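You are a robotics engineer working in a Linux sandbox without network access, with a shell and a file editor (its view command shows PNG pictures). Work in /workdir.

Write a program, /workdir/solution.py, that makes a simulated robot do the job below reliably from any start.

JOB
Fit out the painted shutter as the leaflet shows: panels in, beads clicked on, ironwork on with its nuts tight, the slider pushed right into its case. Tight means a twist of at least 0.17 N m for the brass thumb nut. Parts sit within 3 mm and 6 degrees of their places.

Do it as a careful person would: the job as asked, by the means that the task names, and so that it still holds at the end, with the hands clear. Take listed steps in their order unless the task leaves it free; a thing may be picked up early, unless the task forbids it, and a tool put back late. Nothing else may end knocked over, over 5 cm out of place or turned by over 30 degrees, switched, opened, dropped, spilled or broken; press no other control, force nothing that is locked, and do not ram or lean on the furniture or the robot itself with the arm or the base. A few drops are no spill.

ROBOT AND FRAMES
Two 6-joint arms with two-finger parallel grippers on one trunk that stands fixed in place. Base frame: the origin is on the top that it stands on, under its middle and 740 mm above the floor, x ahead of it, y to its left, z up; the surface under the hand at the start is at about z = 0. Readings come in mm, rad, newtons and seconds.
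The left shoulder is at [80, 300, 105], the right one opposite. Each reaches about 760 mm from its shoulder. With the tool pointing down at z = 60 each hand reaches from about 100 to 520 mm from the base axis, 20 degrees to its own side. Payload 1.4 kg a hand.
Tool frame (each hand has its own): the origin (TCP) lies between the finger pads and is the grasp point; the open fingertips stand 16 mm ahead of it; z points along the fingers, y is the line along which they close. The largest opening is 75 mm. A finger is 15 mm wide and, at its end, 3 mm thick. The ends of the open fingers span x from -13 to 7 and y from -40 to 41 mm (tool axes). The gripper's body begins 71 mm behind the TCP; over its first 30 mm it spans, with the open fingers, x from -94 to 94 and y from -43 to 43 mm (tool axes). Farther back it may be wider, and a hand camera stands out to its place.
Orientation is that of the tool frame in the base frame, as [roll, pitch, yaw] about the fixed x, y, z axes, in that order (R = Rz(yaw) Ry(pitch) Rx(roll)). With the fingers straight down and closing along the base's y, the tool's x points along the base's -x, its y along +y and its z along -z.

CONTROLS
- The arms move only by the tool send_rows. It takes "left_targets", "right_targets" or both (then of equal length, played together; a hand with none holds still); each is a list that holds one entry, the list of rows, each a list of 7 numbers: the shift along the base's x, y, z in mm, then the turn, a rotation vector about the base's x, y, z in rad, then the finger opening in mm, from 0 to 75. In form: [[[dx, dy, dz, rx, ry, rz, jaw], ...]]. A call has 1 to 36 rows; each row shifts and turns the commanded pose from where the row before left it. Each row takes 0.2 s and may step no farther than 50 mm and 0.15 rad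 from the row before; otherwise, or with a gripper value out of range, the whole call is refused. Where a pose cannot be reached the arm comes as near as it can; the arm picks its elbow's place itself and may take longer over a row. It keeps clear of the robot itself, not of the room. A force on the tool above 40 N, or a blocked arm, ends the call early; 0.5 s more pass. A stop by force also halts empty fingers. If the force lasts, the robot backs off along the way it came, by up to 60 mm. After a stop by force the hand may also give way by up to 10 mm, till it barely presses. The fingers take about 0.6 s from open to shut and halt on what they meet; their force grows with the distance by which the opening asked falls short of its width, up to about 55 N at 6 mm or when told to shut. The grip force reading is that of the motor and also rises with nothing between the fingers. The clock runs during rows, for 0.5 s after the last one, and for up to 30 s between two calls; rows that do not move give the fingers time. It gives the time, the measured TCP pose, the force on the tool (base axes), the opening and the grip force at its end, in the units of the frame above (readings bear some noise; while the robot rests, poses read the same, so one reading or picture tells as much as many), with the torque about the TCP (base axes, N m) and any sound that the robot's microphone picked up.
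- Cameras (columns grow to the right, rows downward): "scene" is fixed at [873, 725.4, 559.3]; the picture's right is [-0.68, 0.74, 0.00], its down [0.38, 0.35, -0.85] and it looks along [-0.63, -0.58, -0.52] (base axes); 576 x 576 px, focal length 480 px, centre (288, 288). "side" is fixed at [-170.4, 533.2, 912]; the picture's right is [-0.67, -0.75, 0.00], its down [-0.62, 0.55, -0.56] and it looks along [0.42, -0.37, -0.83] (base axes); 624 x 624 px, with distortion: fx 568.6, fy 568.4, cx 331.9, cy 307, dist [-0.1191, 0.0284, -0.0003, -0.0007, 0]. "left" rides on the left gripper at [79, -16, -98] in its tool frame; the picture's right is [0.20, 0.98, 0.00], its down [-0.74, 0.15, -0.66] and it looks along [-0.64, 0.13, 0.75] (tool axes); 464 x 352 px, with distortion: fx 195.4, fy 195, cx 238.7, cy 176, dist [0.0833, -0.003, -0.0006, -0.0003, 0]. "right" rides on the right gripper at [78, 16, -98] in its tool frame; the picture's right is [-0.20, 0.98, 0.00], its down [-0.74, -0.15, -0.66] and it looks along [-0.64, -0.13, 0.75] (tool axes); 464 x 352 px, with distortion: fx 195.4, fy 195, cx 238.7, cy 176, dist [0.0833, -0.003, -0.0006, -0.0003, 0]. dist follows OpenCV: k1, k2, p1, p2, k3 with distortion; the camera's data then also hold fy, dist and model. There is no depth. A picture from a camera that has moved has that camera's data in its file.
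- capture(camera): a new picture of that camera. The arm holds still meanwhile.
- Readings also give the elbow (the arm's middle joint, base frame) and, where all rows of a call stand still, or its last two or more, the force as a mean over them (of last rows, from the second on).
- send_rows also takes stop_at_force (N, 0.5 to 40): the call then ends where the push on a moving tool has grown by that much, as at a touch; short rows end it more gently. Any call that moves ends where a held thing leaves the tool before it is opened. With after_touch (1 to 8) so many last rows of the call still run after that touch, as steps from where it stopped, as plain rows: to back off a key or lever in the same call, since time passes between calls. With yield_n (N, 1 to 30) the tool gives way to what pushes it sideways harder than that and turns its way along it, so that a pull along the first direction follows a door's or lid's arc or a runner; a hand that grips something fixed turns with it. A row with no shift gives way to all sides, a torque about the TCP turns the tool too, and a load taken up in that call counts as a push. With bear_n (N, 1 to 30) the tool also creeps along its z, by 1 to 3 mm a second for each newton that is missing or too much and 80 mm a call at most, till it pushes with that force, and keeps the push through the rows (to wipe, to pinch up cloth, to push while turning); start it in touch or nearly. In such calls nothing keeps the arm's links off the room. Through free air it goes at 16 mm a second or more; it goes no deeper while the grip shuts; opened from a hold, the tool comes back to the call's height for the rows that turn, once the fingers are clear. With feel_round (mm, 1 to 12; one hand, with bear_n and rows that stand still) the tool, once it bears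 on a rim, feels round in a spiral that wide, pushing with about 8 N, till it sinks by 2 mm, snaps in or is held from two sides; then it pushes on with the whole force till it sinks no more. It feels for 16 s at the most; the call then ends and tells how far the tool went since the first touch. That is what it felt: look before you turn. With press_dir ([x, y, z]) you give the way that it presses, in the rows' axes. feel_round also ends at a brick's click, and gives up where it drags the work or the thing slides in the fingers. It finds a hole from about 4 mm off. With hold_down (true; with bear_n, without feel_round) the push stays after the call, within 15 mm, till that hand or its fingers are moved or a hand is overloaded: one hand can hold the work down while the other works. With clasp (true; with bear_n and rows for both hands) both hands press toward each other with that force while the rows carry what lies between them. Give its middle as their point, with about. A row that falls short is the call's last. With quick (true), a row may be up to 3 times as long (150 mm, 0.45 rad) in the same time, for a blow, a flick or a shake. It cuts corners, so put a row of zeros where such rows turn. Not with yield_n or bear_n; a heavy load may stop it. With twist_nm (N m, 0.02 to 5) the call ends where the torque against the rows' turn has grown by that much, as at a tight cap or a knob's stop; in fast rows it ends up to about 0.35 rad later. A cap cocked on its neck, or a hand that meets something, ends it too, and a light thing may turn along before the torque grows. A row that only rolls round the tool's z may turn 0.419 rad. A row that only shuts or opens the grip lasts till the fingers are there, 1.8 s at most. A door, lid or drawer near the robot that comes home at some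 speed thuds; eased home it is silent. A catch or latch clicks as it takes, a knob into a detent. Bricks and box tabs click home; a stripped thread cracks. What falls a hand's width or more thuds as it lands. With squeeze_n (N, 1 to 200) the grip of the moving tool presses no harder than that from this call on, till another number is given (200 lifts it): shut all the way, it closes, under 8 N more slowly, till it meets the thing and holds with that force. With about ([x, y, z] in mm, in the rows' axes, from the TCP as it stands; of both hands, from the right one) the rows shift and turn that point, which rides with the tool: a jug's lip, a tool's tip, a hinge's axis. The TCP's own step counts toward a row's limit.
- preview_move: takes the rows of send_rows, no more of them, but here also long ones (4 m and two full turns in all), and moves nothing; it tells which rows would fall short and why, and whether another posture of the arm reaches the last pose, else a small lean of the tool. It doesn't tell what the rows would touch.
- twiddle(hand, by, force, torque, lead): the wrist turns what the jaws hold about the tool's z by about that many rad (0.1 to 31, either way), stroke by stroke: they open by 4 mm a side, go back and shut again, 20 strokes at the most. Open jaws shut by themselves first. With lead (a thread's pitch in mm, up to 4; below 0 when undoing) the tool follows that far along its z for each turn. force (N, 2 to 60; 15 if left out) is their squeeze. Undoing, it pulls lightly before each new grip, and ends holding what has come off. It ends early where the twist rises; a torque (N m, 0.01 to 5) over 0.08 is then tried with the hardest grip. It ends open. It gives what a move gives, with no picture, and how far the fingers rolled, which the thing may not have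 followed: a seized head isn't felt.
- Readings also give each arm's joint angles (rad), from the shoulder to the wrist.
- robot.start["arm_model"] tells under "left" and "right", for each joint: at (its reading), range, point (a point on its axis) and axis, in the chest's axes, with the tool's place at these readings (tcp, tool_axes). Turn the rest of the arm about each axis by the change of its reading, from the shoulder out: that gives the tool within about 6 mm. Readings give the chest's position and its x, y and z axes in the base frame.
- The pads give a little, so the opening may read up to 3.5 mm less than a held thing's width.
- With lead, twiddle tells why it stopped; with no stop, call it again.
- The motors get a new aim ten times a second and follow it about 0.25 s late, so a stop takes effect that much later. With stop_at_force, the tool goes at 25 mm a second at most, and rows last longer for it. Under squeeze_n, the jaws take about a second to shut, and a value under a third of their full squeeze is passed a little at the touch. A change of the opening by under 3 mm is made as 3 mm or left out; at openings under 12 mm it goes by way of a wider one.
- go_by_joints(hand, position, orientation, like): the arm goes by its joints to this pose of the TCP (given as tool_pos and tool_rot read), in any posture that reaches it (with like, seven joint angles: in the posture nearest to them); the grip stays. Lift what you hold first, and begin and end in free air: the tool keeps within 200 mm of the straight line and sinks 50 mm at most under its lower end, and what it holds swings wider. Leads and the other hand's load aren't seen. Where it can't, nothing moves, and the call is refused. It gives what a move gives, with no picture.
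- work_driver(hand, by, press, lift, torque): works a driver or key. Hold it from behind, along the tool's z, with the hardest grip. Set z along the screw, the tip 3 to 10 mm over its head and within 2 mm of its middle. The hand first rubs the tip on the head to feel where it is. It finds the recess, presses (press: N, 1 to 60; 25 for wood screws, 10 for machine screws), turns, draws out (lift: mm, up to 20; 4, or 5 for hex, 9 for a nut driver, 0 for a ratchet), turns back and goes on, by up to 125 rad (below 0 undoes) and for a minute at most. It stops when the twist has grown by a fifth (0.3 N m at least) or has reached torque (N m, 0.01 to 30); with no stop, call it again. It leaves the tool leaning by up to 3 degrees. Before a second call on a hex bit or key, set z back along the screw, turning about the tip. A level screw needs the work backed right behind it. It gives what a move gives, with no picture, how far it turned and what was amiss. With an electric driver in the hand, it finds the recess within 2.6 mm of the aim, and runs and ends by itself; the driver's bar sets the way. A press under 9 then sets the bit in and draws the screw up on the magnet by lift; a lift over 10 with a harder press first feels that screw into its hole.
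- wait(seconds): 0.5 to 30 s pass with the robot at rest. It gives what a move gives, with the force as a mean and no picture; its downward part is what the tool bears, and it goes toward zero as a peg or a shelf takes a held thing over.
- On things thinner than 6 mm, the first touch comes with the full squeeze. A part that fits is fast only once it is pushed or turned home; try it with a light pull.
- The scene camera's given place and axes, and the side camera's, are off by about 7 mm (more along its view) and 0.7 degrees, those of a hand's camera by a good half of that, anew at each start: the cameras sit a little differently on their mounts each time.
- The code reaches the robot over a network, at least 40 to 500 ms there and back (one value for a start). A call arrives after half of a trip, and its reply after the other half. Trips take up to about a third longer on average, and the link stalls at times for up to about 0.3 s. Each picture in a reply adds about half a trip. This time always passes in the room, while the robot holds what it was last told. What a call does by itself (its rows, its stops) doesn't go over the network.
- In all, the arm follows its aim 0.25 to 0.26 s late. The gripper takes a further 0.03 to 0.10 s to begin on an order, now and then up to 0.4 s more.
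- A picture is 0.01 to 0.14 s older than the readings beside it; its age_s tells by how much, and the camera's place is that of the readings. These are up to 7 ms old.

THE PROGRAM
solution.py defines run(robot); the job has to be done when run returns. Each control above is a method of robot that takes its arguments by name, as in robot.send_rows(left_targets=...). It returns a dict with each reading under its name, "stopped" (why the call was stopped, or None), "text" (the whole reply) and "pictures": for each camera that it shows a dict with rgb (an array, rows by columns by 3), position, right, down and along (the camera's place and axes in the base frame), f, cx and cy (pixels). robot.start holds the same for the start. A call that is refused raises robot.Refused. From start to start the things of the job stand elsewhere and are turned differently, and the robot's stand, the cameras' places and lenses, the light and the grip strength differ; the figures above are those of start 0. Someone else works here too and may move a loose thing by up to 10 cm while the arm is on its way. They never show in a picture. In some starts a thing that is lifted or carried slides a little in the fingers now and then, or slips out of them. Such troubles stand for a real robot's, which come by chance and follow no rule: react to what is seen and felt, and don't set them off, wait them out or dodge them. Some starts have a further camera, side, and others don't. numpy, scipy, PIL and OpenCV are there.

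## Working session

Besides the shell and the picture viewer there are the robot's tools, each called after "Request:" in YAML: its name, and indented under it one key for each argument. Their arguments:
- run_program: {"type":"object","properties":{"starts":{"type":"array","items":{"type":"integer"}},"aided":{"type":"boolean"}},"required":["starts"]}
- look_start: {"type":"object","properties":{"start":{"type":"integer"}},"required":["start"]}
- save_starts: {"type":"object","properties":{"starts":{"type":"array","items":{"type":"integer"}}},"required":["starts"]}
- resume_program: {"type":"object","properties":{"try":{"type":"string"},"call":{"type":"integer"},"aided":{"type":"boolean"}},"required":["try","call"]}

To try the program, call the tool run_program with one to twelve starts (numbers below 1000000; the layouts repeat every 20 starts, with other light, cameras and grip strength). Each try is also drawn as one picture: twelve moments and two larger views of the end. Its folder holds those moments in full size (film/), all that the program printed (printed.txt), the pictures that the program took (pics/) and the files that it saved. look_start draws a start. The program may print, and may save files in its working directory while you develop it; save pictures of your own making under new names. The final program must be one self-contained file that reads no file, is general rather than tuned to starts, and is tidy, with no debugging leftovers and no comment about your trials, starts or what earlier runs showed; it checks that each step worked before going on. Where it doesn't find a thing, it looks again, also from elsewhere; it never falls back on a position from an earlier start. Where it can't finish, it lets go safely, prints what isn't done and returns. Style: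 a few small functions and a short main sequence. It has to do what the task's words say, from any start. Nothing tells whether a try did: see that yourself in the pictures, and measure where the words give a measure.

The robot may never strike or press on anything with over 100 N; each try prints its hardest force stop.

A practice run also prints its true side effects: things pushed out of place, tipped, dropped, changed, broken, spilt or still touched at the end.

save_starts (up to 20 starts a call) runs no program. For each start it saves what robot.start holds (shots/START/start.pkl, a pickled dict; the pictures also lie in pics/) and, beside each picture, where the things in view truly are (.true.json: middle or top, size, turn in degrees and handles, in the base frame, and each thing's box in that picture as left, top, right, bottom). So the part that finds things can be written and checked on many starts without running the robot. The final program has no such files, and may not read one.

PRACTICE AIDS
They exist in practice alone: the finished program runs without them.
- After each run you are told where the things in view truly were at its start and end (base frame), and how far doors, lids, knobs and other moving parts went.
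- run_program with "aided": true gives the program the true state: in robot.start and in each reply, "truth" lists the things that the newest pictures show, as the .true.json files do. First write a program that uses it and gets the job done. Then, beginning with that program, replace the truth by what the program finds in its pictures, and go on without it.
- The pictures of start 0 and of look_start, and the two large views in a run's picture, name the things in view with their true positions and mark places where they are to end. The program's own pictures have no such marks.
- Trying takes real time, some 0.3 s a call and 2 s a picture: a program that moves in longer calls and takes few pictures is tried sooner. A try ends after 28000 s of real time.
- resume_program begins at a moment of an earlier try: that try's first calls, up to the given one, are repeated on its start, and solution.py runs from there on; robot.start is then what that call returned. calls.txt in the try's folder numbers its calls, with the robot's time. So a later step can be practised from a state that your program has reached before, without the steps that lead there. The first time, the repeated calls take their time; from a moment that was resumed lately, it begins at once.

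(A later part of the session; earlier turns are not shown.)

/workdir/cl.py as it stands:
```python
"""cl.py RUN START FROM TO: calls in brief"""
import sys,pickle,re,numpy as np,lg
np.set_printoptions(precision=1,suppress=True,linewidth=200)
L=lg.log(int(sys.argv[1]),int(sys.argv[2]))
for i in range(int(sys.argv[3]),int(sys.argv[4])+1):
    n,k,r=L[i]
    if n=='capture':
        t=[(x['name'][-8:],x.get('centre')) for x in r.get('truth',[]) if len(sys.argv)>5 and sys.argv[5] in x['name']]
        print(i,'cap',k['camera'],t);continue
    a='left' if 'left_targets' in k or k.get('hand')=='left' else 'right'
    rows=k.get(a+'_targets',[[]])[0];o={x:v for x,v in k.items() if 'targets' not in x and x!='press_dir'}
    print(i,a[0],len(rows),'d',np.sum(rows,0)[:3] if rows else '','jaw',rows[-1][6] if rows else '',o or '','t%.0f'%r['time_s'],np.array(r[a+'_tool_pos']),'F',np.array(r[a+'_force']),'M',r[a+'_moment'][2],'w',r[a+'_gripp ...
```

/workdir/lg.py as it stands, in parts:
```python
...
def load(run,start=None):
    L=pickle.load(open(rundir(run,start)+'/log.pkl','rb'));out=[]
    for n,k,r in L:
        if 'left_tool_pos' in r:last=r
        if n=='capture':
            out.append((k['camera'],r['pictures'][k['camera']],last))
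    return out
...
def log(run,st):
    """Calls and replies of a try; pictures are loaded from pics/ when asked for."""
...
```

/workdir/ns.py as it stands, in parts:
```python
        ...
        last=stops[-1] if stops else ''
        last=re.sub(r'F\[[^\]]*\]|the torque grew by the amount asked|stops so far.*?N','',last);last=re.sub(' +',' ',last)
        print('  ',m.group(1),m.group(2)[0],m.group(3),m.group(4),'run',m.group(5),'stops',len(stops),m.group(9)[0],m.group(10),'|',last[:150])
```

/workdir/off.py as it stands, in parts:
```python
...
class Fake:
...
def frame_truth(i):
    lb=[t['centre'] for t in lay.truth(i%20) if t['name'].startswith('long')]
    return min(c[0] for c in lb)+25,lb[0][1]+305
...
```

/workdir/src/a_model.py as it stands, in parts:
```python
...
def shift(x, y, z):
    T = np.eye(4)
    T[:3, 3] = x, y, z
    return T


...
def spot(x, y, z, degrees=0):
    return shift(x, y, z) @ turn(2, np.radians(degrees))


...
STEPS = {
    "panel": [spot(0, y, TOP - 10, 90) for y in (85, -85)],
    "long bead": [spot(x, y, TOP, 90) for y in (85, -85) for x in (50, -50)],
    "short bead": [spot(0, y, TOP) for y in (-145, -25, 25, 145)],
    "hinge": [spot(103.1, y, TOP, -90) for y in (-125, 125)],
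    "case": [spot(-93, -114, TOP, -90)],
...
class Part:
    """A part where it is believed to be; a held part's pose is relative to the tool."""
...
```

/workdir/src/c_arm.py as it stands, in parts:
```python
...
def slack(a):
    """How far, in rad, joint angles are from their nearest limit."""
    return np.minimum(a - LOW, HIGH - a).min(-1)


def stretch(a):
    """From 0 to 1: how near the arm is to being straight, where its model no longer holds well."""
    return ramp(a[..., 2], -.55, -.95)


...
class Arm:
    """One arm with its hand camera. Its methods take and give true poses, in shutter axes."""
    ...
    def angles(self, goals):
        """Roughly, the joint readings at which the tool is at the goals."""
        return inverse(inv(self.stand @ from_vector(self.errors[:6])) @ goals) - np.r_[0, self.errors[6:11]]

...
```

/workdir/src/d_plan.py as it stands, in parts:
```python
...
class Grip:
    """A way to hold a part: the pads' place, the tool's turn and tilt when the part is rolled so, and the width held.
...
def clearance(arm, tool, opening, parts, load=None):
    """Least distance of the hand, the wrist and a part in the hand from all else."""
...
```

```bash
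cd /workdir && awk '/^nut/{f=1} f' runs/012_start38/say.txt | sed -e 's/-0\.0\b/0/g; s/\b0\.0\b/0/g; s/  */ /g; s/the torque grew by the amount asked/TQ/' | cut -c1-150 | head -110
```

```text
nut 485 right tilt 0 cost 3.4 (-63.5 -356.2 9.0 0 0 -0.5) -> (-90.0 -240.0 9.0 0 0 0)
 confirm 488 0.85 (0.1 -0.2 0 0 0 -0.5) 0.00
 confirm 490 0.80 (-0.2 0.1 -0.1 0 0 0.1) 0.00
 at grip (0 -0.7 0.5 -0.1 0 0.2) width 22.7 (0.1 -0.4 0.6 0 0.1 0.1)
 track 0.81 0.81 (0 0.2 0.2 0 0 0)
 set down 499 (-0.2 -0.1 -0.5 0 0.1 0) F[0.2 0.9 2.7] w22.7 row 1: FORCE
nut 503 left tilt 0 cost 0.4 (-90.2 -240.1 9.0 0 0 0) -> (88.3 125.0 39.7 0 0 80.0)
 confirm 506 0.84 (0.3 0 0.1 0 0 -0.9) 0.00
 confirm 508 0.85 (-0.2 0.4 0 0 0 0.3) 0.00
 at grip (0.7 0.1 -0.6 0.2 0 0.2) width 22.3 (0.1 -0.7 -2.0 0.2 0 0.2)
 at grip (-0.3 -0.4 -0.1 0.2 -0.1 -0.1) width 22.1 (-0.1 -0.4 -0.3 0.2 -0.1 -0.1)
 track 0.74 0.74 (-0.3 -0.3 0.3 0.1 -0.8 0)
 track 0.79 0.79 (-0.1 -0.3 0.2 0 -0.9 0)
 track 0.77 0.77 (-0.3 -0.2 0.3 0.1 -0.6 0)
 hover 531 (-0.4 0.3 12.3 0.1 0.1 0.1)
 in? 534 (-0.4 1.1 5.2 -0.3 0 -0.2) F[ 0.6 0.9 13. ] w22.1 
 stroke 35 1 
 stop 2 -0.03 (-0.5 -1.7 0.7 0.9 -0.3 -1.2) F[-1.8 0.7 -0.2] w22.9 row 13: TQ -0.00 0.04 0.01 0.02 
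 stop 3 -0.01 (0.1 1.0 0.3 -0.2 -0.2 0.6) F[0. 0.6 2.2] w22.1 row 4: TQ 0.02 0.03 -0.00 0.00 
 stop 6 -0.01 (-1.4 -1.2 0.6 0.9 -0.7 -1.7) F[-0.9 1.2 0.5] w22.7 row 13: TQ 0.02 0.01 0.02 0.00 
 stop 7 0.00 (-0.6 0.6 0.9 -0.3 -0.2 0.2) F[ 0.6 -0.9 0.1] w22.9 row 3: TQ 0.02 0.02 0.02 0.06 
 stop 11 -0.02 (-0.2 0.8 -0.1 0 -0.2 1.6) F[ 1.5 -1.2 1.6] w22.3 row 3: TQ -0.01 -0.01 0.01 0.07 
 stop 12 0.01 (0.3 0.6 0.4 -0.3 0.1 0) F[-0.9 0.2 1. ] w22.3 row 3: TQ 0.01 -0.02 0.04 -0.00 
 stop 13 -0.08 (-0.4 -0.1 0.7 0 0.2 2.0) F[ 0.9 -1. 1.7] w22.3 row 6: TQ 0.01 0.02 0.08 0.08 
 stop 14 -0.31 (0.3 0.7 -0.4 -0.2 -0.1 -1.8) F[2.8 1.3 2.4] w22.1 row 4: TQ 0.24 0.25 0.36 strokes 14 True {''}
 result 618 0.79 1.00 (0.5 0.1 0.1 0 0 0)
nut 618 right tilt 0 cost 6.8 (87.8 -417.8 9.0 0 0 0.2) -> (-90.0 -240.0 9.0 0 0 0)
 confirm 621 0.85 (-0.2 0.1 -0.1 0 0 0.8) 0.00
 confirm 623 0.80 (0.3 0.3 -0.1 0 0 -1.4) 0.00
 at grip (0.3 -0.1 0.2 0.1 -0.1 0.2) width 22.9 (-0.1 -0.2 0.5 0.1 0 0.1)
 track 0.79 0.79 (-0.3 0.1 0.1 -0.1 0 0)
 set down 635 (0.6 1.0 -1.0 0.3 -0.2 -0.2) F[1.5 0.1 8.1] w22.9 
nut 639 left tilt 0 cost 3.9 (-89.4 -239.0 9.0 0 0 -0.2) -> (88.3 -125.0 39.7 0 0 40.0)
 confirm 642 0.85 (0.3 0.2 0 0 0 1.1) 0.00
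 confirm 644 0.85 (0 0.1 0 0 0 -1.2) 0.00
 at grip (-0.3 0.9 -0.5 0.2 0.1 -0.2) width 22.3 (-0.2 1.0 -0.2 0.3 0.1 0.1)
 track 0.78 0.78 (-0.4 -0.2 0.2 0 -0.6 0)
 track 0.76 0.76 (-0.3 -0.3 0 0.1 -0.5 0)
 track 0.76 0.76 (-0.2 -0.3 0 0.1 -0.7 0)
 hover 659 (0.6 -0.1 12.3 0 0 0)
 in? 662 (-1.9 0.7 5.3 -0.4 0.6 -0.2) F[1.5 0.4 9.5] w22.3 
 stroke 6 3 
 stop 2 0.01 (0.6 -1.9 -2.7 0.6 0.1 -0.6) F[-2.3 1.1 0.2] w0.0 
 stop 3 -0.01 (0.6 -2.1 -1.8 0.8 0 -0.5) F[-2.4 1.3 -0.8] w0.0 
 stop 4 0.01 (0.7 -3.2 -2.1 0.8 0.1 -0.4) F[-0.6 1.5 0. ] w0.0 strokes 4 False {''}
 TROUBLE 683 it does not sit fast in its place F[ 0.4 -0.4 -0.9] w75.1 
 locate 0.71 696 nut 3 0.71 0.42 0.37 0.10 (74.7 -132.9 52.7 86.2 34.1 21.1)
nut 696 left tilt 20 cost 6.1 (74.7 -132.9 52.7 86.2 34.1 21.1) -> (-99.8 -240.0 20.7 69.3 69.3 69.3)
 confirm 699 0.75 (0.2 -0.9 0.6 -3.1 -0.9 1.0) 0.00
 confirm 701 0.64 (0 -0.2 0.2 -1.1 0.1 -0.1) 0.00
 at grip (-0.1 0.2 0.6 0.1 -0.1 -0.1) width 22.3 (0.6 0.3 1.5 0 0 -0.3)
 at grip (-0.2 -0.1 0.7 0.1 -0.1 -0.3) width 22.3 (-0.7 0.1 0.4 0.1 -0.2 -0.3)
 track 0.71 0.71 (-0.4 -0.2 -0.1 0 0.8 -0.1)
 set down 715 (-0.7 1.4 0.1 0 0.2 -0.3) F[-1.2 0.4 -0.1] w22.3 
 locate 0.75 726 nut 3 0.75 0.50 0.75 (-99.5 -241.4 20.3 68.4 69.6 70.3)
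nut 726 right tilt 24 cost 6.9 (-99.5 -241.4 20.3 68.4 69.6 70.3) -> (-92.4 -240.0 10.7 11.0 11.0 89.5)
 confirm 728 0.73 (0.4 0 0.5 0 -1.6 0) 0.00
 confirm 730 0.71 (0 -0.1 -0.1 0 0 0) 0.00
 at grip (-0.8 0.7 0.3 -0.4 -0.2 0.1) width 22.3 (-1.1 1.5 -0.1 -0.4 -0.3 0.3)
 track 0.68 0.68 (0.4 0.1 0 -0.1 0.2 0.1)
 TROUBLE 738 it slipped out of the fingers F[ 0.5 0.8 -0.6] w0.0 row 2: the held thing left the tool
 locate 0.81 745 nut 3 0.81 0.42 0.33 0.00 (-215.9 -315.1 11.3 48.8 -93.9 -94.3)
nut 745 right tilt 0 cost 6.8 (30.9 -418.0 9.0 0 0 0.1) -> (-90.0 -240.0 9.0 0 0 0)
 confirm 747 0.86 (0.5 0.4 0 0 0 0.1) 0.00
 confirm 749 0.81 (0.3 -0.4 -0.1 0 0 -0.1) 0.00
 at grip (-0.3 0 0.9 -0.1 -0.1 0.1) width 22.9 (-0.3 -0.1 0.8 -0.1 -0.1 0.1)
 track 0.75 0.76 (0.8 0.2 0.1 0 -0.6 0)
 set down 758 (-0.8 0.3 -0.6 -0.1 0 0) F[0.4 0.7 4.9] w22.9 
nut 762 left tilt 0 cost 3.9 (-90.8 -239.7 9.0 0 0 0) -> (88.3 -125.0 39.7 0 0 40.0)
 confirm 765 0.85 (0.7 0.4 0 0 0 -1.2) 0.00
 confirm 767 0.85 (-0.1 0.1 0 0 0 -0.9) 0.00
 at grip (-0.3 0.5 0.3 -0.3 0.1 0) width 22.3 (-0.3 -0.1 -0.1 -0.1 0 0)
 track 0.77 0.77 (-0.2 -0.3 0.4 0 -0.8 0)
 track 0.75 0.75 (-0.3 -0.3 0.2 0.1 -0.5 0)
 track 0.75 0.75 (-0.1 -0.4 0.2 0 -1.1 0)
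 hover 784 (0.1 0 12.2 0 -0.1 -0.1)
 in? 787 (-1.8 0.9 5.3 -0.2 0.7 0) F[ 0. 1.1 10.3] w22.3 
 stroke 6 3 
 stop 0 0.01 (1.7 1.0 -3.9 -0.1 1.3 -0.6) F[ 0.5 -0.7 3.7] w22.3 row 2: TQ -0.02 0.04 0.06 0.05 
 stop 6 -0.02 (-1.3 2.3 0.2 -0.3 0.2 -0.1) F[-1.5 0. -0.2] w22.9 row 1: TQ 0.04 0.01 0.03 -0.02 
 stop 7 -0.03 (-0.3 1.5 0 -0.3 0 1.2) F[ 2.7 -1.1 4.1] w22.7 row 3: TQ 0.02 -0.01 0.04 0.04 
 stop 8 0.01 (-3.7 -0.6 1.0 -0.2 -0.4 0.1) F[-0.5 -0.6 -0.1] w22.7 row 3: TQ 0.02 0.04 0.01 0.04 
 stop 13 -0.05 (-0.2 2.2 0.2 -0.4 0 0.9) F[ 0.9 -1.2 2.6] w22.9 row 3: TQ 0.03 0.06 0.02 0.03 
 stop 14 -0.04 (-0.9 1.3 -0.1 -0.2 -0.3 2.5) F[ 1. -1.4 4. ] w22.9 row 3: TQ 0.00 0.03 0.04 0.06 
 stop 21 -0.03 (-1.0 2.2 0.4 -0.6 0.2 -0.2) F[ 0.5 -0.3 0.2] w22.7 row 2: TQ 0.03 -0.00 -0.00 0.01 
 stop 22 -0.04 (0 1.3 -1.1 -0.1 -0.1 1.0) F[ 1.3 -2.1 2.7] w22.3 row 3: TQ 0.04 0.02 -0.01 0.01 
 stop 23 -0.06 (-0.5 1.3 -0.1 -0.1 -0.3 -1.7) F[ 0.8 -1.7 3.3] w22.7 row 3: TQ 0.02 0.04 0.03 0.01 
 stop 24 -0.02 (-0.3 1.2 -2.1 -0.5 0.2 2.0) F[ 1.2 -0.4 3.5] w22.1 row 3: TQ -0.01 0.03 -0.02 0.04 
 stop 27 -0.02 (-0.6 2.4 -0.2 -0.3 0.1 0) F[-1.8 -0.4 0.2] w22.3 row 2: TQ 0.04 0.06 0.05 0.07 
 stop 28 0.00 (-1.4 0.2 0.4 0 -0.4 -1.4) F[ 2.1 -0.3 3.3] w22.1 row 3: TQ -0.01 0.03 0.05 0.01 
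 stop 29 -0.05 (-0.5 1.4 0.7 -0.3 0.1 -3.4) F[ 1.1 -0.7 3.9] w22.3 row 3: TQ 0.03 -0.00 0.02 -0.01 
 stop 34 -0.04 (0.7 2.1 1.0 -0.4 0 0.7) F[ 1.5 -1.6 2.8] w22.3 row 3: TQ -0.00 0.03 0.02 0.04 
 stop 35 -0.06 (-2.0 0.3 0.2 -0.2 -0.3 2.7) F[ 2.1 -1.5 5.1] w22.7 row 3: TQ 0.03 0.01 -0.02 0.01 
 stop 38 -0.03 (0 2.0 0.3 -0.4 -0.1 1.2) F[1.3 0.1 2.7] w22.9 row 3: TQ -0.01 0.05 0.04 0.05 
 stop 39 -0.04 (-0.2 1.1 -1.5 -0.4 0.1 0.7) F[ 1.8 -1.4 3.7] w22.7 row 3: TQ 0.09 -0.03 0.04 -0.00 
 stop 40 -0.03 (-0.4 1.6 -2.1 0 -0.1 -1.3) F[ 1.4 -1.5 3.6] w22.1 row 3: TQ 0.04 -0.02 0.05 0.03 
 stop 41 -0.04 (-2.9 0.5 1.9 -0.3 -0.5 2.4) F[ 2.8 -1.7 4.4] w22.7 row 3: TQ 0.01 -0.03 -0.04 -0.01 
 stop 47 0.00 (-0.8 1.9 -1.0 -0.7 0 0) F[ 0.1 -0.3 0.3] w22.7 row 2: TQ 0.05 0.02 0.02 0.03 
 stop 51 -0.01 (-0.1 2.5 -0.1 -0.2 -0.1 0) F[ 0.5 -0.7 0.6] w22.3 row 2: TQ 0.03 0.05 0.02 0.04 
 stop 52 -0.04 (-0.1 1.4 -1.5 -0.2 0 3.1) F[ 2.3 -1.6 4.6] w22.1 row 3: TQ 0.01 0.02 0.04 0.01 
 stop 53 -0.03 (-1.0 1.7 -0.6 -0.3 -0.2 2.3) F[ 1.1 -1.3 3.1] w22.7 row 3: TQ 0.03 0.02 0.01 0.06 
 stop 57 0.02 (-1.2 2.4 1.3 -0.6 -0.3 -0.1) F[-0.3 0.3 -0.3] w22.3 row 2: TQ 0.07 0.01 0.01 -0.00 
 stop 60 -0.01 (-0.2 2.3 -0.1 -0.3 0 0.1) F[ 1.1 -1.9 2.3] w22.9 row 3: TQ 0.01 -0.01 0.02 0.04 
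 stop 64 0.02 (0.1 2.6 -0.6 -0.4 0 -0.2) F[ 0.3 -0.9 1.3] w22.7 row 2: TQ 0.11 0.06 0.06 0.04 
 stop 69 0.01 (-0.1 2.6 0.7 -0.5 -0.1 -0.4) F[-0.7 -0.5 -0.9] w22.9 row 2: TQ 0.03 0.02 0.03 0.00 
 stop 76 0.02 (-2.1 2.0 0.3 -0.5 -0.2 0) F[ 1.2 -1. 3.7] w22.3 row 3: TQ 0.05 0.00 0.04 0.01 
 stop 80 -0.02 (-0.6 2.1 -0.5 -0.4 -0.1 -0.1) F[-0.4 -0.2 -0.3] w22.7 row 2: TQ 0.01 0.02 -0.03 0.03 
 stop 81 -0.04 (0.3 1.0 -0.8 -0.1 -0.1 0.6) F[ 2.3 -1. 3.6] w22.3 row 3: TQ 0.04 0.05 0.05 0.04 
 stop 85 -0.05 (-1.4 2.2 -0.1 -0.2 0.1 -0.1) F[-0.7 -0.2 0.1] w22.7 row 2: TQ 0.01 0.05 -0.01 0.01 
 stop 86 -0.07 (-0.1 1.2 -0.1 -0.4 -0.3 0.3) F[ 1.4 -1.4 2.7] w22.3 row 3: TQ -0.02 0.05 0.06 0.04 
```

```bash
cd /workdir && python cl.py 12 38 659 671; cat jt.py; python jt.py 12 38 659 668; for r in 008 010 012; do for f in runs/${r}_start*/say.txt; do echo $f $(grep -o "stroke [0-9]* [0-9]*" $f | awk '{printf "%s/%s ",$2,$3}' | cut -c1-70) '|' $(grep -o "strokes [0-9]* [TF]" $f | awk '{printf "%s%s ",$2,$3}'| cut -c1-50); done; done | tail -16
```

```text
659 l 2 d [-1.6 -0.5 -2. ] jaw 0.0  t1276 [413.1 -25.1  86.8] F [ 1.9 -1.   0.5] M 0.01 w 22.3 g 55.7  
660 l 1 d [-0.4 -0.4 -3.8] jaw 0.0 {'stop_at_force': 12} t1277 [412.3 -25.2  83.9] F [ 1.8 -0.9 -0.3] M 0.02 w 22.3 g 55.6  
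661 l 1 d [ 0.4 -0.4 -8.2] jaw 0.0 {'stop_at_force': 14} t1278 [411.5 -25.8  80.1] F [ 1.9 -1.5  7.6] M -0.01 w 22.3 g 55.7  
662 l 6 d [0. 0. 0.] jaw 0.0 {'bear_n': 10} t1280 [410.8 -25.9  79.8] F [1.5 0.4 9.5] M -0.01 w 22.3 g 55.4  
663 l 6 d [0. 0. 0.] jaw 0.0 {'bear_n': 1} t1282 [411.1 -26.   80.4] F [-0.2 -0.1  2.2] M 0.01 w 22.3 g 55.7  
664 l 2 d [ 1.9  0.  -3.2] jaw 0.0 {'squeeze_n': 45, 'twist_nm': 0.1, 'quick': True} t1283 [410.8 -26.8  79.2] F [-1.9  2.6  3.5] M 0.01 w 22.3 g 55.9  
665 l 4 d [-0.3  0.3  1.5] jaw 36.0 {'quick': True} t1285 [414.4 -25.6  74.7] F [ 2.  -0.9 -0.1] M 0.0 w 36.4 g 0.1  
666 l 3 d [-1.4 -0.4  2.5] jaw 0.0 {'squeeze_n': 45, 'twist_nm': 0.1, 'quick': True} t1287 [413.9 -27.2  78.5] F [-1.5  0.6 -0.8] M -0.01 w 22.9 g 42.1  
667 l 4 d [-0.3  0.3  1.5] jaw 36.0 {'quick': True} t1289 [412.9 -25.6  78.3] F [ 0.3 -1.1  0.3] M -0.01 w 35.8 g 0.0  
668 l 3 d [ 0.1 -0.4 -1.1] jaw 0.0 {'squeeze_n': 45, 'twist_nm': 0.1, 'quick': True} t1291 [413.9 -27.4  80.1] F [-2.3  1.1  0.2] M 0.01 w 0.0 g 37.0  
669 l 4 d [-0.3  0.3  1.5] jaw 36.0 {'quick': True} t1293 [412.8 -26.   79.2] F [ 1.1 -1.2  0.9] M -0.01 w 36.0 g 0.1  
670 l 1 d [0. 0. 0.] jaw 0.0 {'squeeze_n': 200} t1294 [413.  -25.3  79.7] F [ 2.2 -1.1  0.6] M -0.03 w 0.0 g 42.9  
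671 l 3 d [-0.  -0.7 -2.5] jaw 0.0 {'squeeze_n': 45, 'twist_nm': 0.1, 'quick': True} t1296 [414.2 -27.5  79.2] F [-2.4  1.3 -0.8] M -0.01 w 0.0 g 43.5  
"""jt.py RUN START FROM TO: calls with joints"""
import lg,numpy as np,sys,re
np.set_printoptions(precision=1,suppress=True,linewidth=200)
L=lg.log(int(sys.argv[1]),int(sys.argv[2]))
for n in range(int(sys.argv[3]),int(sys.argv[4])+1):
    c,k,r=L[n]
    if c=='capture':print(n,'cap');continue
    a='left' if 'left_targets' in k else 'right'
    rows=np.array(k[a+'_targets'][0])
    t=' / '.join(l for l in r.get('text','').split('\n') if 'reach' in l or 'stopped' in l)
    t=re.sub(r'; the commanded pose.*|\((left|right) hand\)|(left|right) hand out of reach, approached as far as the arm can: |\(1 is at the shoulder\)','',t)
    s=' '.join(map(str,(n,a[0],len(rows),rows.sum(0)[:6]*(1,1,1,57.3,57.3,57.3),{x[:4]:b for x,b in k.items() if 'targets' not in x and x!='press_dir'} or '',np.array(r[a+'_tool_pos']),np.delete(r[a+'_joint angles'],2).tolist(),'F',np.array(r[a+'_force']),r[a+'_gripper_width'],t[:110])))
    print(re.sub(' +',' ',s).replace(',',''))
659 l 2 [-1.6 -0.5 -2. -0.3 0.2 -0.2] [413.1 -25.1 86.8] [0.653 0.721 1.005 1.297 1.569 1.669] F [ 1.9 -1. 0.5] 22.3 
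660 l 1 [-0.4 -0.4 -3.8 -0. 0.1 0. ] {'stop': 12} [412.3 -25.2 83.9] [0.653 0.717 1.023 1.285 1.567 1.669] F [ 1.8 -0.9 -0.3] 22.3 
661 l 1 [ 0.4 -0.4 -8.2 0. -0.1 0.2] {'stop': 14} [411.5 -25.8 80.1] [0.653 0.712 1.047 1.264 1.562 1.669] F [ 1.9 -1.5 7.6] 22.3 
662 l 6 [0. 0. 0. 0. 0. 0.] {'bear': 10} [410.8 -25.9 79.8] [0.653 0.709 1.058 1.257 1.557 1.667] F [1.5 0.4 9.5] 22.3 
663 l 6 [0. 0. 0. 0. 0. 0.] {'bear': 1} [411.1 -26. 80.4] [0.653 0.712 1.049 1.262 1.559 1.667] F [-0.2 -0.1 2.2] 22.3 
664 l 2 [ 1.9 0. -3.2 1.5 -1. -2.7] {'sque': 45 'twis': 0.1 'quic': True} [410.8 -26.8 79.2] [0.658 0.728 1.021 1.279 1.569 1.634] F [-1.9 2.6 3.5] 22.3 
665 l 4 [-0.3 0.3 1.5 -2. 1.3 20.9] {'quic': True} [414.4 -25.6 74.7] [0.667 0.668 1.141 1.223 1.592 1.997] F [ 2. -0.9 -0.1] 36.4 
666 l 3 [ -1.4 -0.4 2.5 1.6 -1.4 -20.9] {'sque': 45 'twis': 0.1 'quic': True} [413.9 -27.2 78.5] [0.661 0.726 1.028 1.262 1.59 1.635] F [-1.5 0.6 -0.8] 22.9 
667 l 4 [-0.3 0.3 1.5 -2. 1.3 20.9] {'quic': True} [412.9 -25.6 78.3] [0.668 0.658 1.147 1.223 1.59 1.997] F [ 0.3 -1.1 0.3] 35.8 
668 l 3 [ 0.1 -0.4 -1.1 1.8 -1.2 -20.8] {'sque': 45 'twis': 0.1 'quic': True} [413.9 -27.4 80.1] [0.66 0.724 1.023 1.267 1.585 1.635] F [-2.3 1.1 0.2] 0.0 
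runs/010_start0/say.txt 35/0 35/2 37/1 35/1 | 10T 12T 10T 3F
runs/010_start1/say.txt 34/2 35/1 36/2 35/9 35/2 | 13T 13T 12T 12T 12T
runs/010_start10/say.txt 34/1 35/3 10/1 35/9 35/2 | 12T 10T 46T 11T 12T
runs/010_start11/say.txt 36/2 35/1 | 12T 3F
runs/010_start15/say.txt 35/1 34/2 5/1 36/1 34/1 | 11T 11T 115T 12T 3F
runs/010_start16/say.txt 35/2 34/0 36/1 34/8 35/3 | 12T 10T 12T 13T 12T
runs/010_start17/say.txt 35/1 35/1 35/5 37/4 36/1 | 14T 12T 14T 12T 13T
runs/010_start18/say.txt 35/1 15/2 19/0 9/0 | 12T 31T 24T
runs/010_start19/say.txt 34/2 35/2 37/0 35/6 | 12T 11T 10T 10T
runs/010_start2/say.txt 35/3 34/2 36/0 35/9 35/3 | 15T 16T 11T 12T 12T
runs/010_start3/say.txt 34/1 16/3 37/3 12/1 35/1 | 11T 30T 11T 40T 11T
runs/010_start5/say.txt 35/1 35/2 36/5 36/4 36/1 | 10T 10T 13T 12T 13T
runs/012_start14/say.txt 35/0 11/2 37/1 15/1 35/3 | 13T 43T 11T 31T 14T
runs/012_start37/say.txt 35/1 35/1 35/5 37/1 37/1 37/2 | 12T 10T 12T 3F 7T 10T
runs/012_start38/say.txt 35/1 6/3 6/3 6/3 | 14T 4F 124F 2T
runs/012_start4/say.txt |
```

```bash
cd /workdir && grep -B16 -A22 "TROUBLE 912" runs/012_start37/say.txt | sed -e 's/-0\.0\b/0/g; s/\b0\.0\b/0/g; s/  */ /g; s/the torque grew by the amount asked/TQ/; s/stops so far[^/]*//' | cut -c1-150; python cl.py 12 37 886 900
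```

```text
 stop 12 -0.26 (-0.3 0.2 0.7 -0.5 -0.3 1.0) F[ 0.3 -1.3 -1. ] w22.2 / row 10: the torque grew by 0.08 0.12 0.09 0.18 0.27 0.27 0.30 strokes 12 True {'
 result 864 0.49 1.00 (0 0.7 0.1 0 0 0)
nut 864 right tilt 0 cost 0.4 (-88.6 -427.8 9.0 0 0 0.3) -> (-93.0 15.0 39.7 0 0 100.0)
 confirm 866 0.88 (-0.8 -0.4 0 0 0 0.9) 0.00
 confirm 868 0.79 (0 -0.2 -0.1 0 0 0.7) 0.00
 at grip (-0.3 0.4 -0.4 0.1 -0.1 0) width 22.2 (-0.4 0.1 0 0 -0.1 0)
 track 0.52 0.52 (-0.8 0.1 0 0 -0.3 0)
 track 0.57 0.61 (-1.3 0 0.3 -0.1 0.9 0)
 track 0.43 0.43 (-0.8 0.1 0 0 -0.4 0)
 hover 881 (-0.5 -0.1 12.3 -0.1 0.1 -0.2)
 in? 884 (-0.4 -0.3 7.9 -0.3 0.2 -0.1) F[-1.9 0.5 9.7] w22.2 
 in? 885 (0.8 0.1 6.1 -0.5 0.7 -1.1) F[ 0.9 -0.6 6.3] w22.2 went since the first touch: [-0.1, 0.1, -1.9] / 
 stroke 37 1 
 stop 1 0.03 (-27.6 -11.7 2.9 -7.4 -0.1 1.3) F[ 0.3 -0.5 -0.1] w0.0 
 stop 2 0.04 (11.4 12.2 -3.7 -2.3 2.6 -0.1) F[3.2 1. 3.3] w0.0 
 stop 3 0.02 (-6.3 11.8 0.5 -3.0 -1.2 0.6) F[ 2.5 -3.1 0.2] w0.0 
 TROUBLE 912 it does not sit fast in its place F[ 0.3 -0.4 0.3] w75.0 
 locate 0.78 919 nut 3 0.78 0.43 0.74 (-93.1 14.9 43.9 -1.0 -0.1 1.9)
nut 919 right tilt 1 cost 0.4 (-93.1 14.9 43.9 -1.0 -0.1 1.9) -> (-93.0 15.0 39.7 0 0 0)
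 confirm 922 0.73 (0.3 0.3 0.1 0 0 0.9) 0.00
 confirm 924 0.75 (0.1 -0.4 0.1 0 0 1.0) 0.00
 at grip (0 -0.1 -0.4 -0.2 -0.1 -0.1) width 22.5 (-0.1 -0.6 -0.3 -0.2 -0.1 -0.1)
 in? 927 (0.5 0.2 4.5 -1.2 -0.1 3.9) F[-0.5 -0.7 1.4] w22.5 
 stroke 37 1 
 stop 0 -0.01 (0.2 -0.6 -1.8 0.1 0.5 0.6) F[ 0.6 -0.3 0.2] w22.5 / row 4: the torque grew by t -0.06 0.02 -0.05 0.01 
 stop 1 -0.05 (-0.3 -0.4 0.2 -0.2 -0.5 0) F[0. 1.8 0.8] w22.2 / row 5: the torque grew by the 0.01 0.02 0.03 0.00 
 stop 4 0.02 (0.1 -0.6 0.1 0 -0.3 2.4) F[-0.2 0.4 0.2] w22.8 / row 4: the torque grew by t 0.01 -0.00 0.09 0.02 
 stop 7 0.19 (0.1 -1.5 0.1 0 0.1 -2.0) F[0.1 0.5 0.5] w22.5 
 result 981 0.52 1.00 (-0.6 0.6 0.1 0 0 0)
nut 981 right tilt 0 cost 1.1 (15.3 -442.9 9.0 0 0 -0.1) -> (-93.0 -45.0 39.7 0 0 60.0)
 confirm 983 0.84 (0 -1.2 -0.1 0 0 0) 0.00
 confirm 985 0.76 (-0.1 -0.6 0 0 0 -1.8) 0.00
 at grip (0 0 0.5 0.2 0.1 0) width 22.8 (0.3 -0.4 0.7 0.3 0.1 0.3)
 track 0.58 0.58 (0 0.2 0.1 0.1 -0.3 0)
 track 0.73 0.73 (-0.3 0.2 0.1 0.1 -0.1 0)
 track 0.61 0.61 (-0.1 0.2 0.1 0.1 0 0)
 hover 999 (-0.4 -0.3 12.4 -0.1 0.2 0.1)
 in? 1002 (-0.8 -0.5 7.0 -0.4 0.2 0) F[-2.5 0.9 10. ] w22.5 
 stroke 37 2 
886 r 6 d [0. 0. 0.] jaw 0.0 {'bear_n': 1} t1622 [ 236.5 -226.3   67.7] F [-0.2  0.2  0.3] M 0.03 w 22.2 g 58.0  
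887 r 13 d [-1.8  3.3 -3.8] jaw 0.0 {'squeeze_n': 45, 'twist_nm': 0.1, 'quick': True} t1626 [ 233.6 -222.6   65.5] F [ 0.3 -2.5 12. ] M 0.05 w 22.2 g 57.7  
888 r 14 d [ 1.3 -3.7  0.1] jaw 36.0 {'quick': True} t1629 [ 254.  -199.4   64.8] F [ 2.7  7.5 -0.6] M -0.04 w 35.5 g 0.1  
889 r 14 d [-19.4 -23.9  -1.4] jaw 0.0 {'squeeze_n': 45, 'twist_nm': 0.1, 'quick': True} t1634 [ 217.3 -247.9   61.7] F [ 0.3 -0.5 -0.1] M 0.03 w 0.0 g 44.2  
890 r 15 d [ 1.4 -3.5  0.6] jaw 36.0 {'quick': True} t1638 [ 242.  -262.5   70.5] F [ 8.7 -5.4  2.6] M -0.26 w 36.0 g 0.1  
891 r 3 d [-6.  35.7 -6.5] jaw 36.0  t1639 [ 241.4 -259.    70. ] F [ 12.8 -19.8   6.5] M -0.29 w 35.2 g 0.1  
892 r 3 d [-5.4 32.2 -6. ] jaw 36.0  t1641 [ 244.2 -264.9   72.2] F [-0.1 -0.5 -1.1] M -0.01 w 36.0 g 0.1 stopped in row 3 (right hand): the arm was blocked 
893 r 1 d [0. 0. 0.] jaw 0.0 {'squeeze_n': 200} t1642 [ 239.8 -258.1   68.7] F [ 0.  -1.5 -0.7] M 0.0 w 0.0 g 44.6  
894 r 14 d [-5.2 34.8 -5.3] jaw 0.0 {'squeeze_n': 45, 'twist_nm': 0.1, 'quick': True} t1646 [ 249.1 -214.7   66.3] F [3.2 1.  3.3] M 0.04 w 0.0 g 44.4  
895 r 15 d [ 1.4 -3.5  0.6] jaw 36.0 {'quick': True} t1650 [ 255.5 -201.6   65.8] F [1.4 7.2 0.2] M -0.09 w 35.5 g 0.0  
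896 r 2 d [-19.5 -25.2  -1.8] jaw 36.0  t1651 [ 254.9 -204.2   65. ] F [ 6.9 12.1  9.1] M -0.08 w 34.8 g 0.0  
897 r 2 d [-18.9 -22.6  -1. ] jaw 36.0  t1652 [ 253.9 -208.5   61.2] F [ 2.8 20.9 22.6] M -0.27 w 34.0 g 0.2  
898 r 2 d [-17.9 -18.3   2.8] jaw 36.0  t1653 [ 260.6 -199.7   62.5] F [-0.6  1.1  2.1] M 0.07 w 35.8 g 0.0 stopped in row 2 (right hand): the force on the to 
899 r 1 d [0. 0. 0.] jaw 0.0 {'squeeze_n': 200} t1654 [ 253.3 -208.1   60.3] F [-0.2 -0.7 -1.1] M 0.0 w 0.0 g 44.3  
900 r 14 d [-18.7 -15.2   3.1] jaw 0.0 {'squeeze_n': 45, 'twist_nm': 0.1, 'quick': True} t1658 [ 244.8 -232.    62.5] F [ 2.5 -3.1  0.2] M 0.02 w 0.0 g 45.1  
```

```bash
cd /workdir && python jt.py 12 37 886 890; python jt.py 12 37 894 895; python - <<'E'
from off import *
L=lg.log(12,37)
print(L[888][2]['text'][-300:])
print(np.array(L[888][1]['right_targets'][0])[:,:6]*(1,1,1,57.3,57.3,57.3))
E
python jt.py 12 37 928 936
```

```text
886 r 6 [0. 0. 0. 0. 0. 0.] {'bear': 1} [ 236.5 -226.3 67.7] [0.646 -0.311 2.32 1.18 1.599 -1.798] F [-0.2 0.2 0.3] 22.2 
887 r 13 [ -1.8 3.3 -3.8 -8.4 -4.3 -227.9] {'sque': 45 'twis': 0.1 'quic': True} [ 233.6 -222.6 65.5] [0.202 -0.284 2.302 1.182 1.587 1.724] F [ 0.3 -2.5 12. ] 22.2 
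888 r 14 [ 1.3 -3.7 0.1 9.7 5.5 237.7] {'quic': True} [ 254. -199.4 64.8] [0.621 -0.335 2.344 1.065 1.522 -2.026] F [ 2.7 7.5 -0.6] 35.5 
889 r 14 [ -19.4 -23.9 -1.4 -17. -2.1 -253.5] {'sque': 45 'twis': 0.1 'quic': True} [ 217.3 -247.9 61.7] [0.122 -0.56 2.477 1.157 1.623 1.925] F [ 0.3 -0.5 -0.1] 0.0 
890 r 15 [ 1.4 -3.5 0.6 10.4 5.7 251.7] {'quic': True} [ 242. -262.5 70.5] [0.593 -0.339 2.361 1.222 1.754 -1.955] F [ 8.7 -5.4 2.6] 36.0 
894 r 14 [ -5.2 34.8 -5.3 -0.3 -2.3 -249.7] {'sque': 45 'twis': 0.1 'quic': True} [ 249.1 -214.7 66.3] [0.211 -0.321 2.332 1.127 1.548 1.99] F [3.2 1. 3.3] 0.0 
895 r 15 [ 1.4 -3.5 0.6 10.4 5.7 251.7] {'quic': True} [ 255.5 -201.6 65.8] [0.607 -0.339 2.34 1.068 1.518 -2.033] F [1.4 7.2 0.2] 35.5 
right_joint angles: [0.621, -0.335, 0.0, 2.344, 1.065, 1.522, -2.026]
right_elbow: [6.2, -338.9, 354.0]
right joints allow a turn about the tool's z of: [4.363, 0.0]
chest position: [0.1, 0.1, 105.2]
chest axes: [[1.0, 0.0, 0.0], [0.0, 1.0, 0.0], [0.0, 0.0, 1.0]]
stops so far: 1, the hardest at 40 N
[[ 0.   0.   0.   0.  -0.   0. ]
 [ 0.   0.   0.   0.  -0.   0. ]
 [ 0.1  0.2  0.8  1.   0.3 21. ]
 [ 0.2 -0.1  0.8  1.   0.3 21. ]
 [ 0.2 -0.3  0.6  0.9  0.3 21. ]
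 [ 0.2 -0.4  0.5  0.9  0.4 21. ]
 [ 0.2 -0.5  0.3  0.8  0.4 21. ]
 [ 0.2 -0.5  0.1  0.8  0.4 21. ]
 [ 0.2 -0.6 -0.1  0.8  0.5 21. ]
 [ 0.2 -0.6 -0.4  0.8  0.5 21. ]
 [ 0.1 -0.5 -0.6  0.8  0.6 21. ]
 [ 0.  -0.4 -0.7  0.8  0.7 21. ]
 [-0.1 -0.1 -0.9  0.8  0.7 21. ]
 [-0.1  0.  -0.3  0.3  0.3  7. ]]
928 r 6 [0. 0. 0. 0. 0. 0.] {'bear': 1} [ 236.3 -226.2 66.4] [0.641 -0.312 2.323 1.189 1.595 -1.881] F [0.1 0.1 1.6] 22.5 
929 r 13 [ -1.6 3.1 -2.3 -8.3 -5.2 -232.4] {'sque': 45 'twis': 0.1 'quic': True} [ 236.5 -226.5 66.2] [0.632 -0.319 2.328 1.178 1.587 -1.852] F [ 0.6 -0.3 0.2] 22.5 stopped in row 4 : the torque grew by the amount asked
930 r 3 [-0.7 -0.4 -2. 0.5 0.7 7.6] {'quic': True} [ 236.2 -226.3 64.6] [0.616 -0.342 2.347 1.182 1.58 -1.997] F [ 0.4 1.1 -0.1] 36.5 
931 r 1 [0. 0. 0. 0. 0. 0.] {'sque': 200} [ 235.9 -226.7 64.1] [0.616 -0.346 2.353 1.178 1.581 -2.004] F [1.1 1.1 0.7] 22.2 
932 r 2 [ 0. 0. 0. -0.1 -0.1 -1.7] [ 235.8 -226.4 64.2] [0.618 -0.34 2.349 1.178 1.58 -1.983] F [1.7 2.1 0.9] 22.2 
933 r 2 [ 0. 0. 0. -0.1 -0.1 -1.7] [ 236. -226.7 64.2] [0.616 -0.332 2.342 1.18 1.576 -1.951] F [-1.6 0.1 2. ] 22.2 
934 r 2 [ 0. 0. 0. -0.1 -0.1 -1.7] [ 235.9 -226.6 64.2] [0.618 -0.33 2.34 1.176 1.574 -1.925] F [-0.5 1.8 0.5] 22.2 
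935 r 2 [ 0. 0. 0. -0.1 -0.1 -1.7] [ 235.7 -226.1 64.2] [0.627 -0.328 2.34 1.171 1.578 -1.887] F [0.5 1.3 1.3] 22.2 
936 r 13 [ -1. 3. -0.1 -9.8 -5. -231.9] {'sque': 45 'twis': 0.1 'quic': True} [ 236.2 -226. 65.6] [0.618 -0.202 2.248 1.147 1.571 -1.265] F [0. 1.8 0.8] 22.2 stopped in row 5 : the torque grew by the amount asked
```

```bash
cd /workdir && cat > t41.py <<'E'
"""turn-back end errors per nut"""
import lg,numpy as np,sys,glob
run=int(sys.argv[1])
for d in sorted(glob.glob(f'runs/{run:03d}_start*')):
    st=int(d.split('start')[1]);L=lg.log(run,st);groups=[];last=-99
    for i,(c,k,r) in enumerate(L):
        if c=='capture':last=-99
        if c=='send_rows' and k.get('quick') and 'squeeze_n' not in k:
            a='left' if 'left_targets' in k else 'right'
            if last<0:groups.append([])
            last=i;groups[-1].append((i,r[a+'_tool_pos'],a))
    s=[]
    for g in groups:
        P=np.array([x[1] for x in g]);m=np.median(P,0);e=np.linalg.norm((P-m)[:,:2],axis=1)
        s.append('%s r%.0f n%d %.1f/%.1f%s'%(g[0][2][0],np.hypot(m[0]-60,m[1]-(300 if g[0][2]=='left' else -300)),len(g),np.median(e),e.max(),'@%d'%g[e.argmax()][0] if e.max()>5 else ''))
    print(st,' | '.join(s))
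E
python t41.py 10; python t41.py 12
cat > t42.py <<'E'
from off import *
def runlen(arm,place,parts,tilt):
    radial = np.degrees(np.arctan2(*(place - arm.stand)[1::-1, 3]));runs=[[]];g=Grip((0,0,15),0,0,tilt,24,0,False)
    for degrees in range(140,-141,-7):
        tool=spot(*place[:3,3],radial+degrees)@shift(0,0,3)@g.pose;a=arm.angles(tool);c=clearance(arm,tool,34,parts)
        if slack(a)>.04 and stretch(a)<.35 and c>1:runs[-1].append(c)
        else:runs.append([])
    r=max(runs,key=len);return '%2d(%.0f)'%(len(r),min(r,default=0))
st=pickle.load(open('shots/0/start.pkl','rb'));R=Fake(st)
parts=[Part(k,p) for k in STEPS if k not in('nut','slider') for p in STEPS[k]]
for f in sorted({tuple(np.round(frame_truth(i))) for i in range(20)}):
    print(f,[i for i in range(20) if tuple(np.round(frame_truth(i)))==f])
    for place in STEPS['nut']:
        s=''
        for n in('left','right'):
            arm=Arm(R,n,set());arm.stand=shift(-f[0],-f[1],0)@arm.foot;r=norm((place-arm.stand)[:2,3])
            if r<520:s+=' | %s r%3.0f '%(n[0],r)+' '.join(runlen(arm,place,parts,t) for t in(0,10,15,20))
        print('  ',place[:2,3],s)
E
python t42.py
```

```text
0 l r370 n11 0.8/1.5 | r r430 n13 1.3/3.2 | l r183 n11 0.9/2.0 | r r425 n4 0.4/2.1
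1 l r390 n14 0.8/1.3 | r r397 n14 1.0/2.2 | l r206 n13 0.8/1.4 | r r365 n13 0.7/0.9 | r r314 n13 0.9/1.8
10 l r413 n13 1.0/1.8 | r r382 n11 0.8/1.6 | r r478 n47 0.8/2.5 | r r335 n12 0.4/1.9 | r r284 n13 0.8/2.8
11 l r311 n13 0.8/2.9 | r r471 n4 11.4/34.2@656
15 l r312 n12 0.6/1.9 | r r417 n12 0.8/1.6 | l r127 n116 0.7/1.8 | l r209 n13 0.9/2.1 | r r381 n4 0.6/0.8
16 l r391 n13 0.9/2.2 | r r409 n11 0.5/1.1 | l r209 n13 0.8/2.2 | r r387 n14 0.7/1.7 | r r334 n13 1.0/1.6
17 r r401 n15 0.6/1.2 | r r360 n13 0.9/1.6 | r r291 n15 0.6/5.0 | r r191 n13 1.0/1.6 | r r176 n14 0.6/2.1
18 l r360 n13 1.2/4.9 | l r480 n32 1.3/3.2 | l r174 n25 1.0/1.9 | r r461 n13 1.1/1.4
19 l r375 n13 1.0/2.7 | r r429 n12 0.7/1.6 | l r187 n11 0.9/2.2 | r r420 n11 0.8/2.1
2 l r372 n16 0.7/1.6 | r r433 n17 1.0/1.9 | l r185 n12 0.8/1.8 | r r429 n13 0.7/2.0 | r r374 n13 0.5/1.8
3 l r362 n12 0.7/1.9 | r r461 n31 1.0/2.9 | l r177 n12 1.1/3.5 | r r472 n41 0.8/2.1 | r r417 n12 0.8/1.9
5 r r402 n11 0.9/1.5 | r r359 n11 0.7/2.5 | r r295 n14 1.0/2.3 | r r192 n13 1.1/2.4 | r r175 n14 1.2/2.4
14 l r371 n14 0.9/2.0 | r r427 n44 0.7/1.7 | l r184 n12 0.9/2.0 | r r416 n32 0.6/1.7 | r r362 n15 0.7/1.7
37 r r401 n13 0.6/2.0 | r r360 n11 0.9/1.4 | r r292 n13 0.5/1.0 | r r206 n4 17.1/47.7@890 | r r191 n8 0.5/1.2 | r r175 n11 0.6/1.6
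38 l r361 n15 0.6/1.7 | l r480 n5 0.3/1.6 | l r480 n125 0.9/2.6 | l r477 n3 0.7/0.9
4 
(np.float64(277.0), np.float64(115.0)) [15]
   [ 88.3 125. ]  | l r311 35(8) 33(8) 33(8) 31(8)
   [  88.3 -125. ]  | l r435 11(8) 33(8) 33(8) 31(8) | r r421 35(8) 33(8) 33(8) 31(8)
   [-93. 175.]  | l r124 11(8) 11(9) 10(10) 10(2)
   [-93.  15.]  | l r210 35(4) 33(3) 33(3) 31(3) | r r448  8(4) 33(4) 31(3) 29(3)
   [-93. -45.]  | l r261 35(10) 33(11) 33(10) 31(10) | r r390 35(10) 33(11) 33(10) 31(10)
(np.float64(277.0), np.float64(165.0)) [11]
   [ 88.3 125. ]  | l r305 35(8) 33(8) 33(8) 31(8)
   [  88.3 -125. ]  | l r401 35(8) 33(8) 33(8) 31(8) | r r457  6(10) 33(8) 29(8) 27(8)
   [-93. 175.]  | l r130 13(5) 12(3) 11(4) 10(4)
   [-93.  15.]  | l r173 37(4) 33(4) 14(3) 12(3) | r r496  0(0)  0(0)  0(0) 13(7)
   [-93. -45.]  | l r219 35(10) 33(11) 33(10) 31(10) | r r438 10(13) 33(11) 33(10) 29(10)
(np.float64(327.0), np.float64(-235.0)) [5, 17]
   [ 88.3 125. ]  | r r403 35(8) 33(8) 33(8) 31(8)
   [  88.3 -125. ]  | r r360 35(8) 33(8) 33(8) 31(8)
   [-93. 175.]  | l r400 35(4) 33(3) 33(3) 31(3) | r r296 35(4) 33(3) 33(3) 31(3)
   [-93.  15.]  | r r192 37(4) 33(4) 33(3) 31(3)
   [-93. -45.]  | r r175 37(10) 33(9) 33(2) 13(3)
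(np.float64(327.0), np.float64(-35.0)) [4, 10, 12, 13]
   [ 88.3 125. ]  | l r413 35(8) 33(8) 33(8) 31(8)
   [  88.3 -125. ]  | r r382 35(8) 33(8) 33(8) 31(8)
   [-93. 175.]  | l r236 35(4) 33(4) 33(3) 31(3) | r r473  3(4)  0(0) 19(3) 23(3)
   [-93.  15.]  | l r364 35(4) 33(3) 33(3) 31(3) | r r330 35(4) 33(3) 33(3) 31(3)
   [-93. -45.]  | l r418 35(10) 33(11) 33(10) 31(10) | r r280 35(10) 33(11) 33(10) 31(9)
(np.float64(327.0), np.float64(15.0)) [1, 7, 16]
   [ 88.3 125. ]  | l r390 35(8) 33(8) 33(8) 31(8)
   [  88.3 -125. ]  | r r403 35(8) 33(8) 33(8) 31(8)
   [-93. 175.]  | l r206 35(4) 33(4) 33(3) 31(3) | r r520  0(0)  0(0)  0(0)  0(0)
   [-93.  15.]  | l r321 35(4) 33(3) 33(3) 31(3) | r r373 35(4) 33(4) 33(3) 31(3)
   [-93. -45.]  | l r373 35(10) 33(11) 33(10) 31(10) | r r321 35(10) 33(11) 33(10) 31(9)
(np.float64(327.0), np.float64(65.0)) [0, 2, 6, 9, 14, 19]
   [ 88.3 125. ]  | l r372 35(8) 33(8) 33(8) 31(8)
   [  88.3 -125. ]  | l r506  0(0)  0(0)  0(0)  7(8) | r r429 13(9) 33(8) 33(8) 31(8)
   [-93. 175.]  | l r184 37(4) 33(4) 33(3) 31(3)
   [-93.  15.]  | l r280 35(4) 33(4) 33(3) 31(3) | r r418 35(4) 33(3) 33(3) 31(3)
   [-93. -45.]  | l r330 35(10) 33(11) 33(10) 31(10) | r r364 35(10) 33(11) 33(10) 31(10)
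(np.float64(327.0), np.float64(115.0)) [3, 8, 18]
   [ 88.3 125. ]  | l r360 35(8) 33(8) 33(8) 31(8)
   [  88.3 -125. ]  | l r472  3(8)  0(0) 21(8) 23(8) | r r459  6(10) 33(8) 29(8) 27(8)
   [-93. 175.]  | l r174 37(4) 33(3) 17(1) 13(2)
   [-93.  15.]  | l r243 35(4) 33(4) 33(3) 31(3) | r r464  5(4) 31(4) 25(3) 25(3)
   [-93. -45.]  | l r288 35(10) 33(11) 33(10) 31(10) | r r409 35(10) 33(11) 33(10) 31(10)
```

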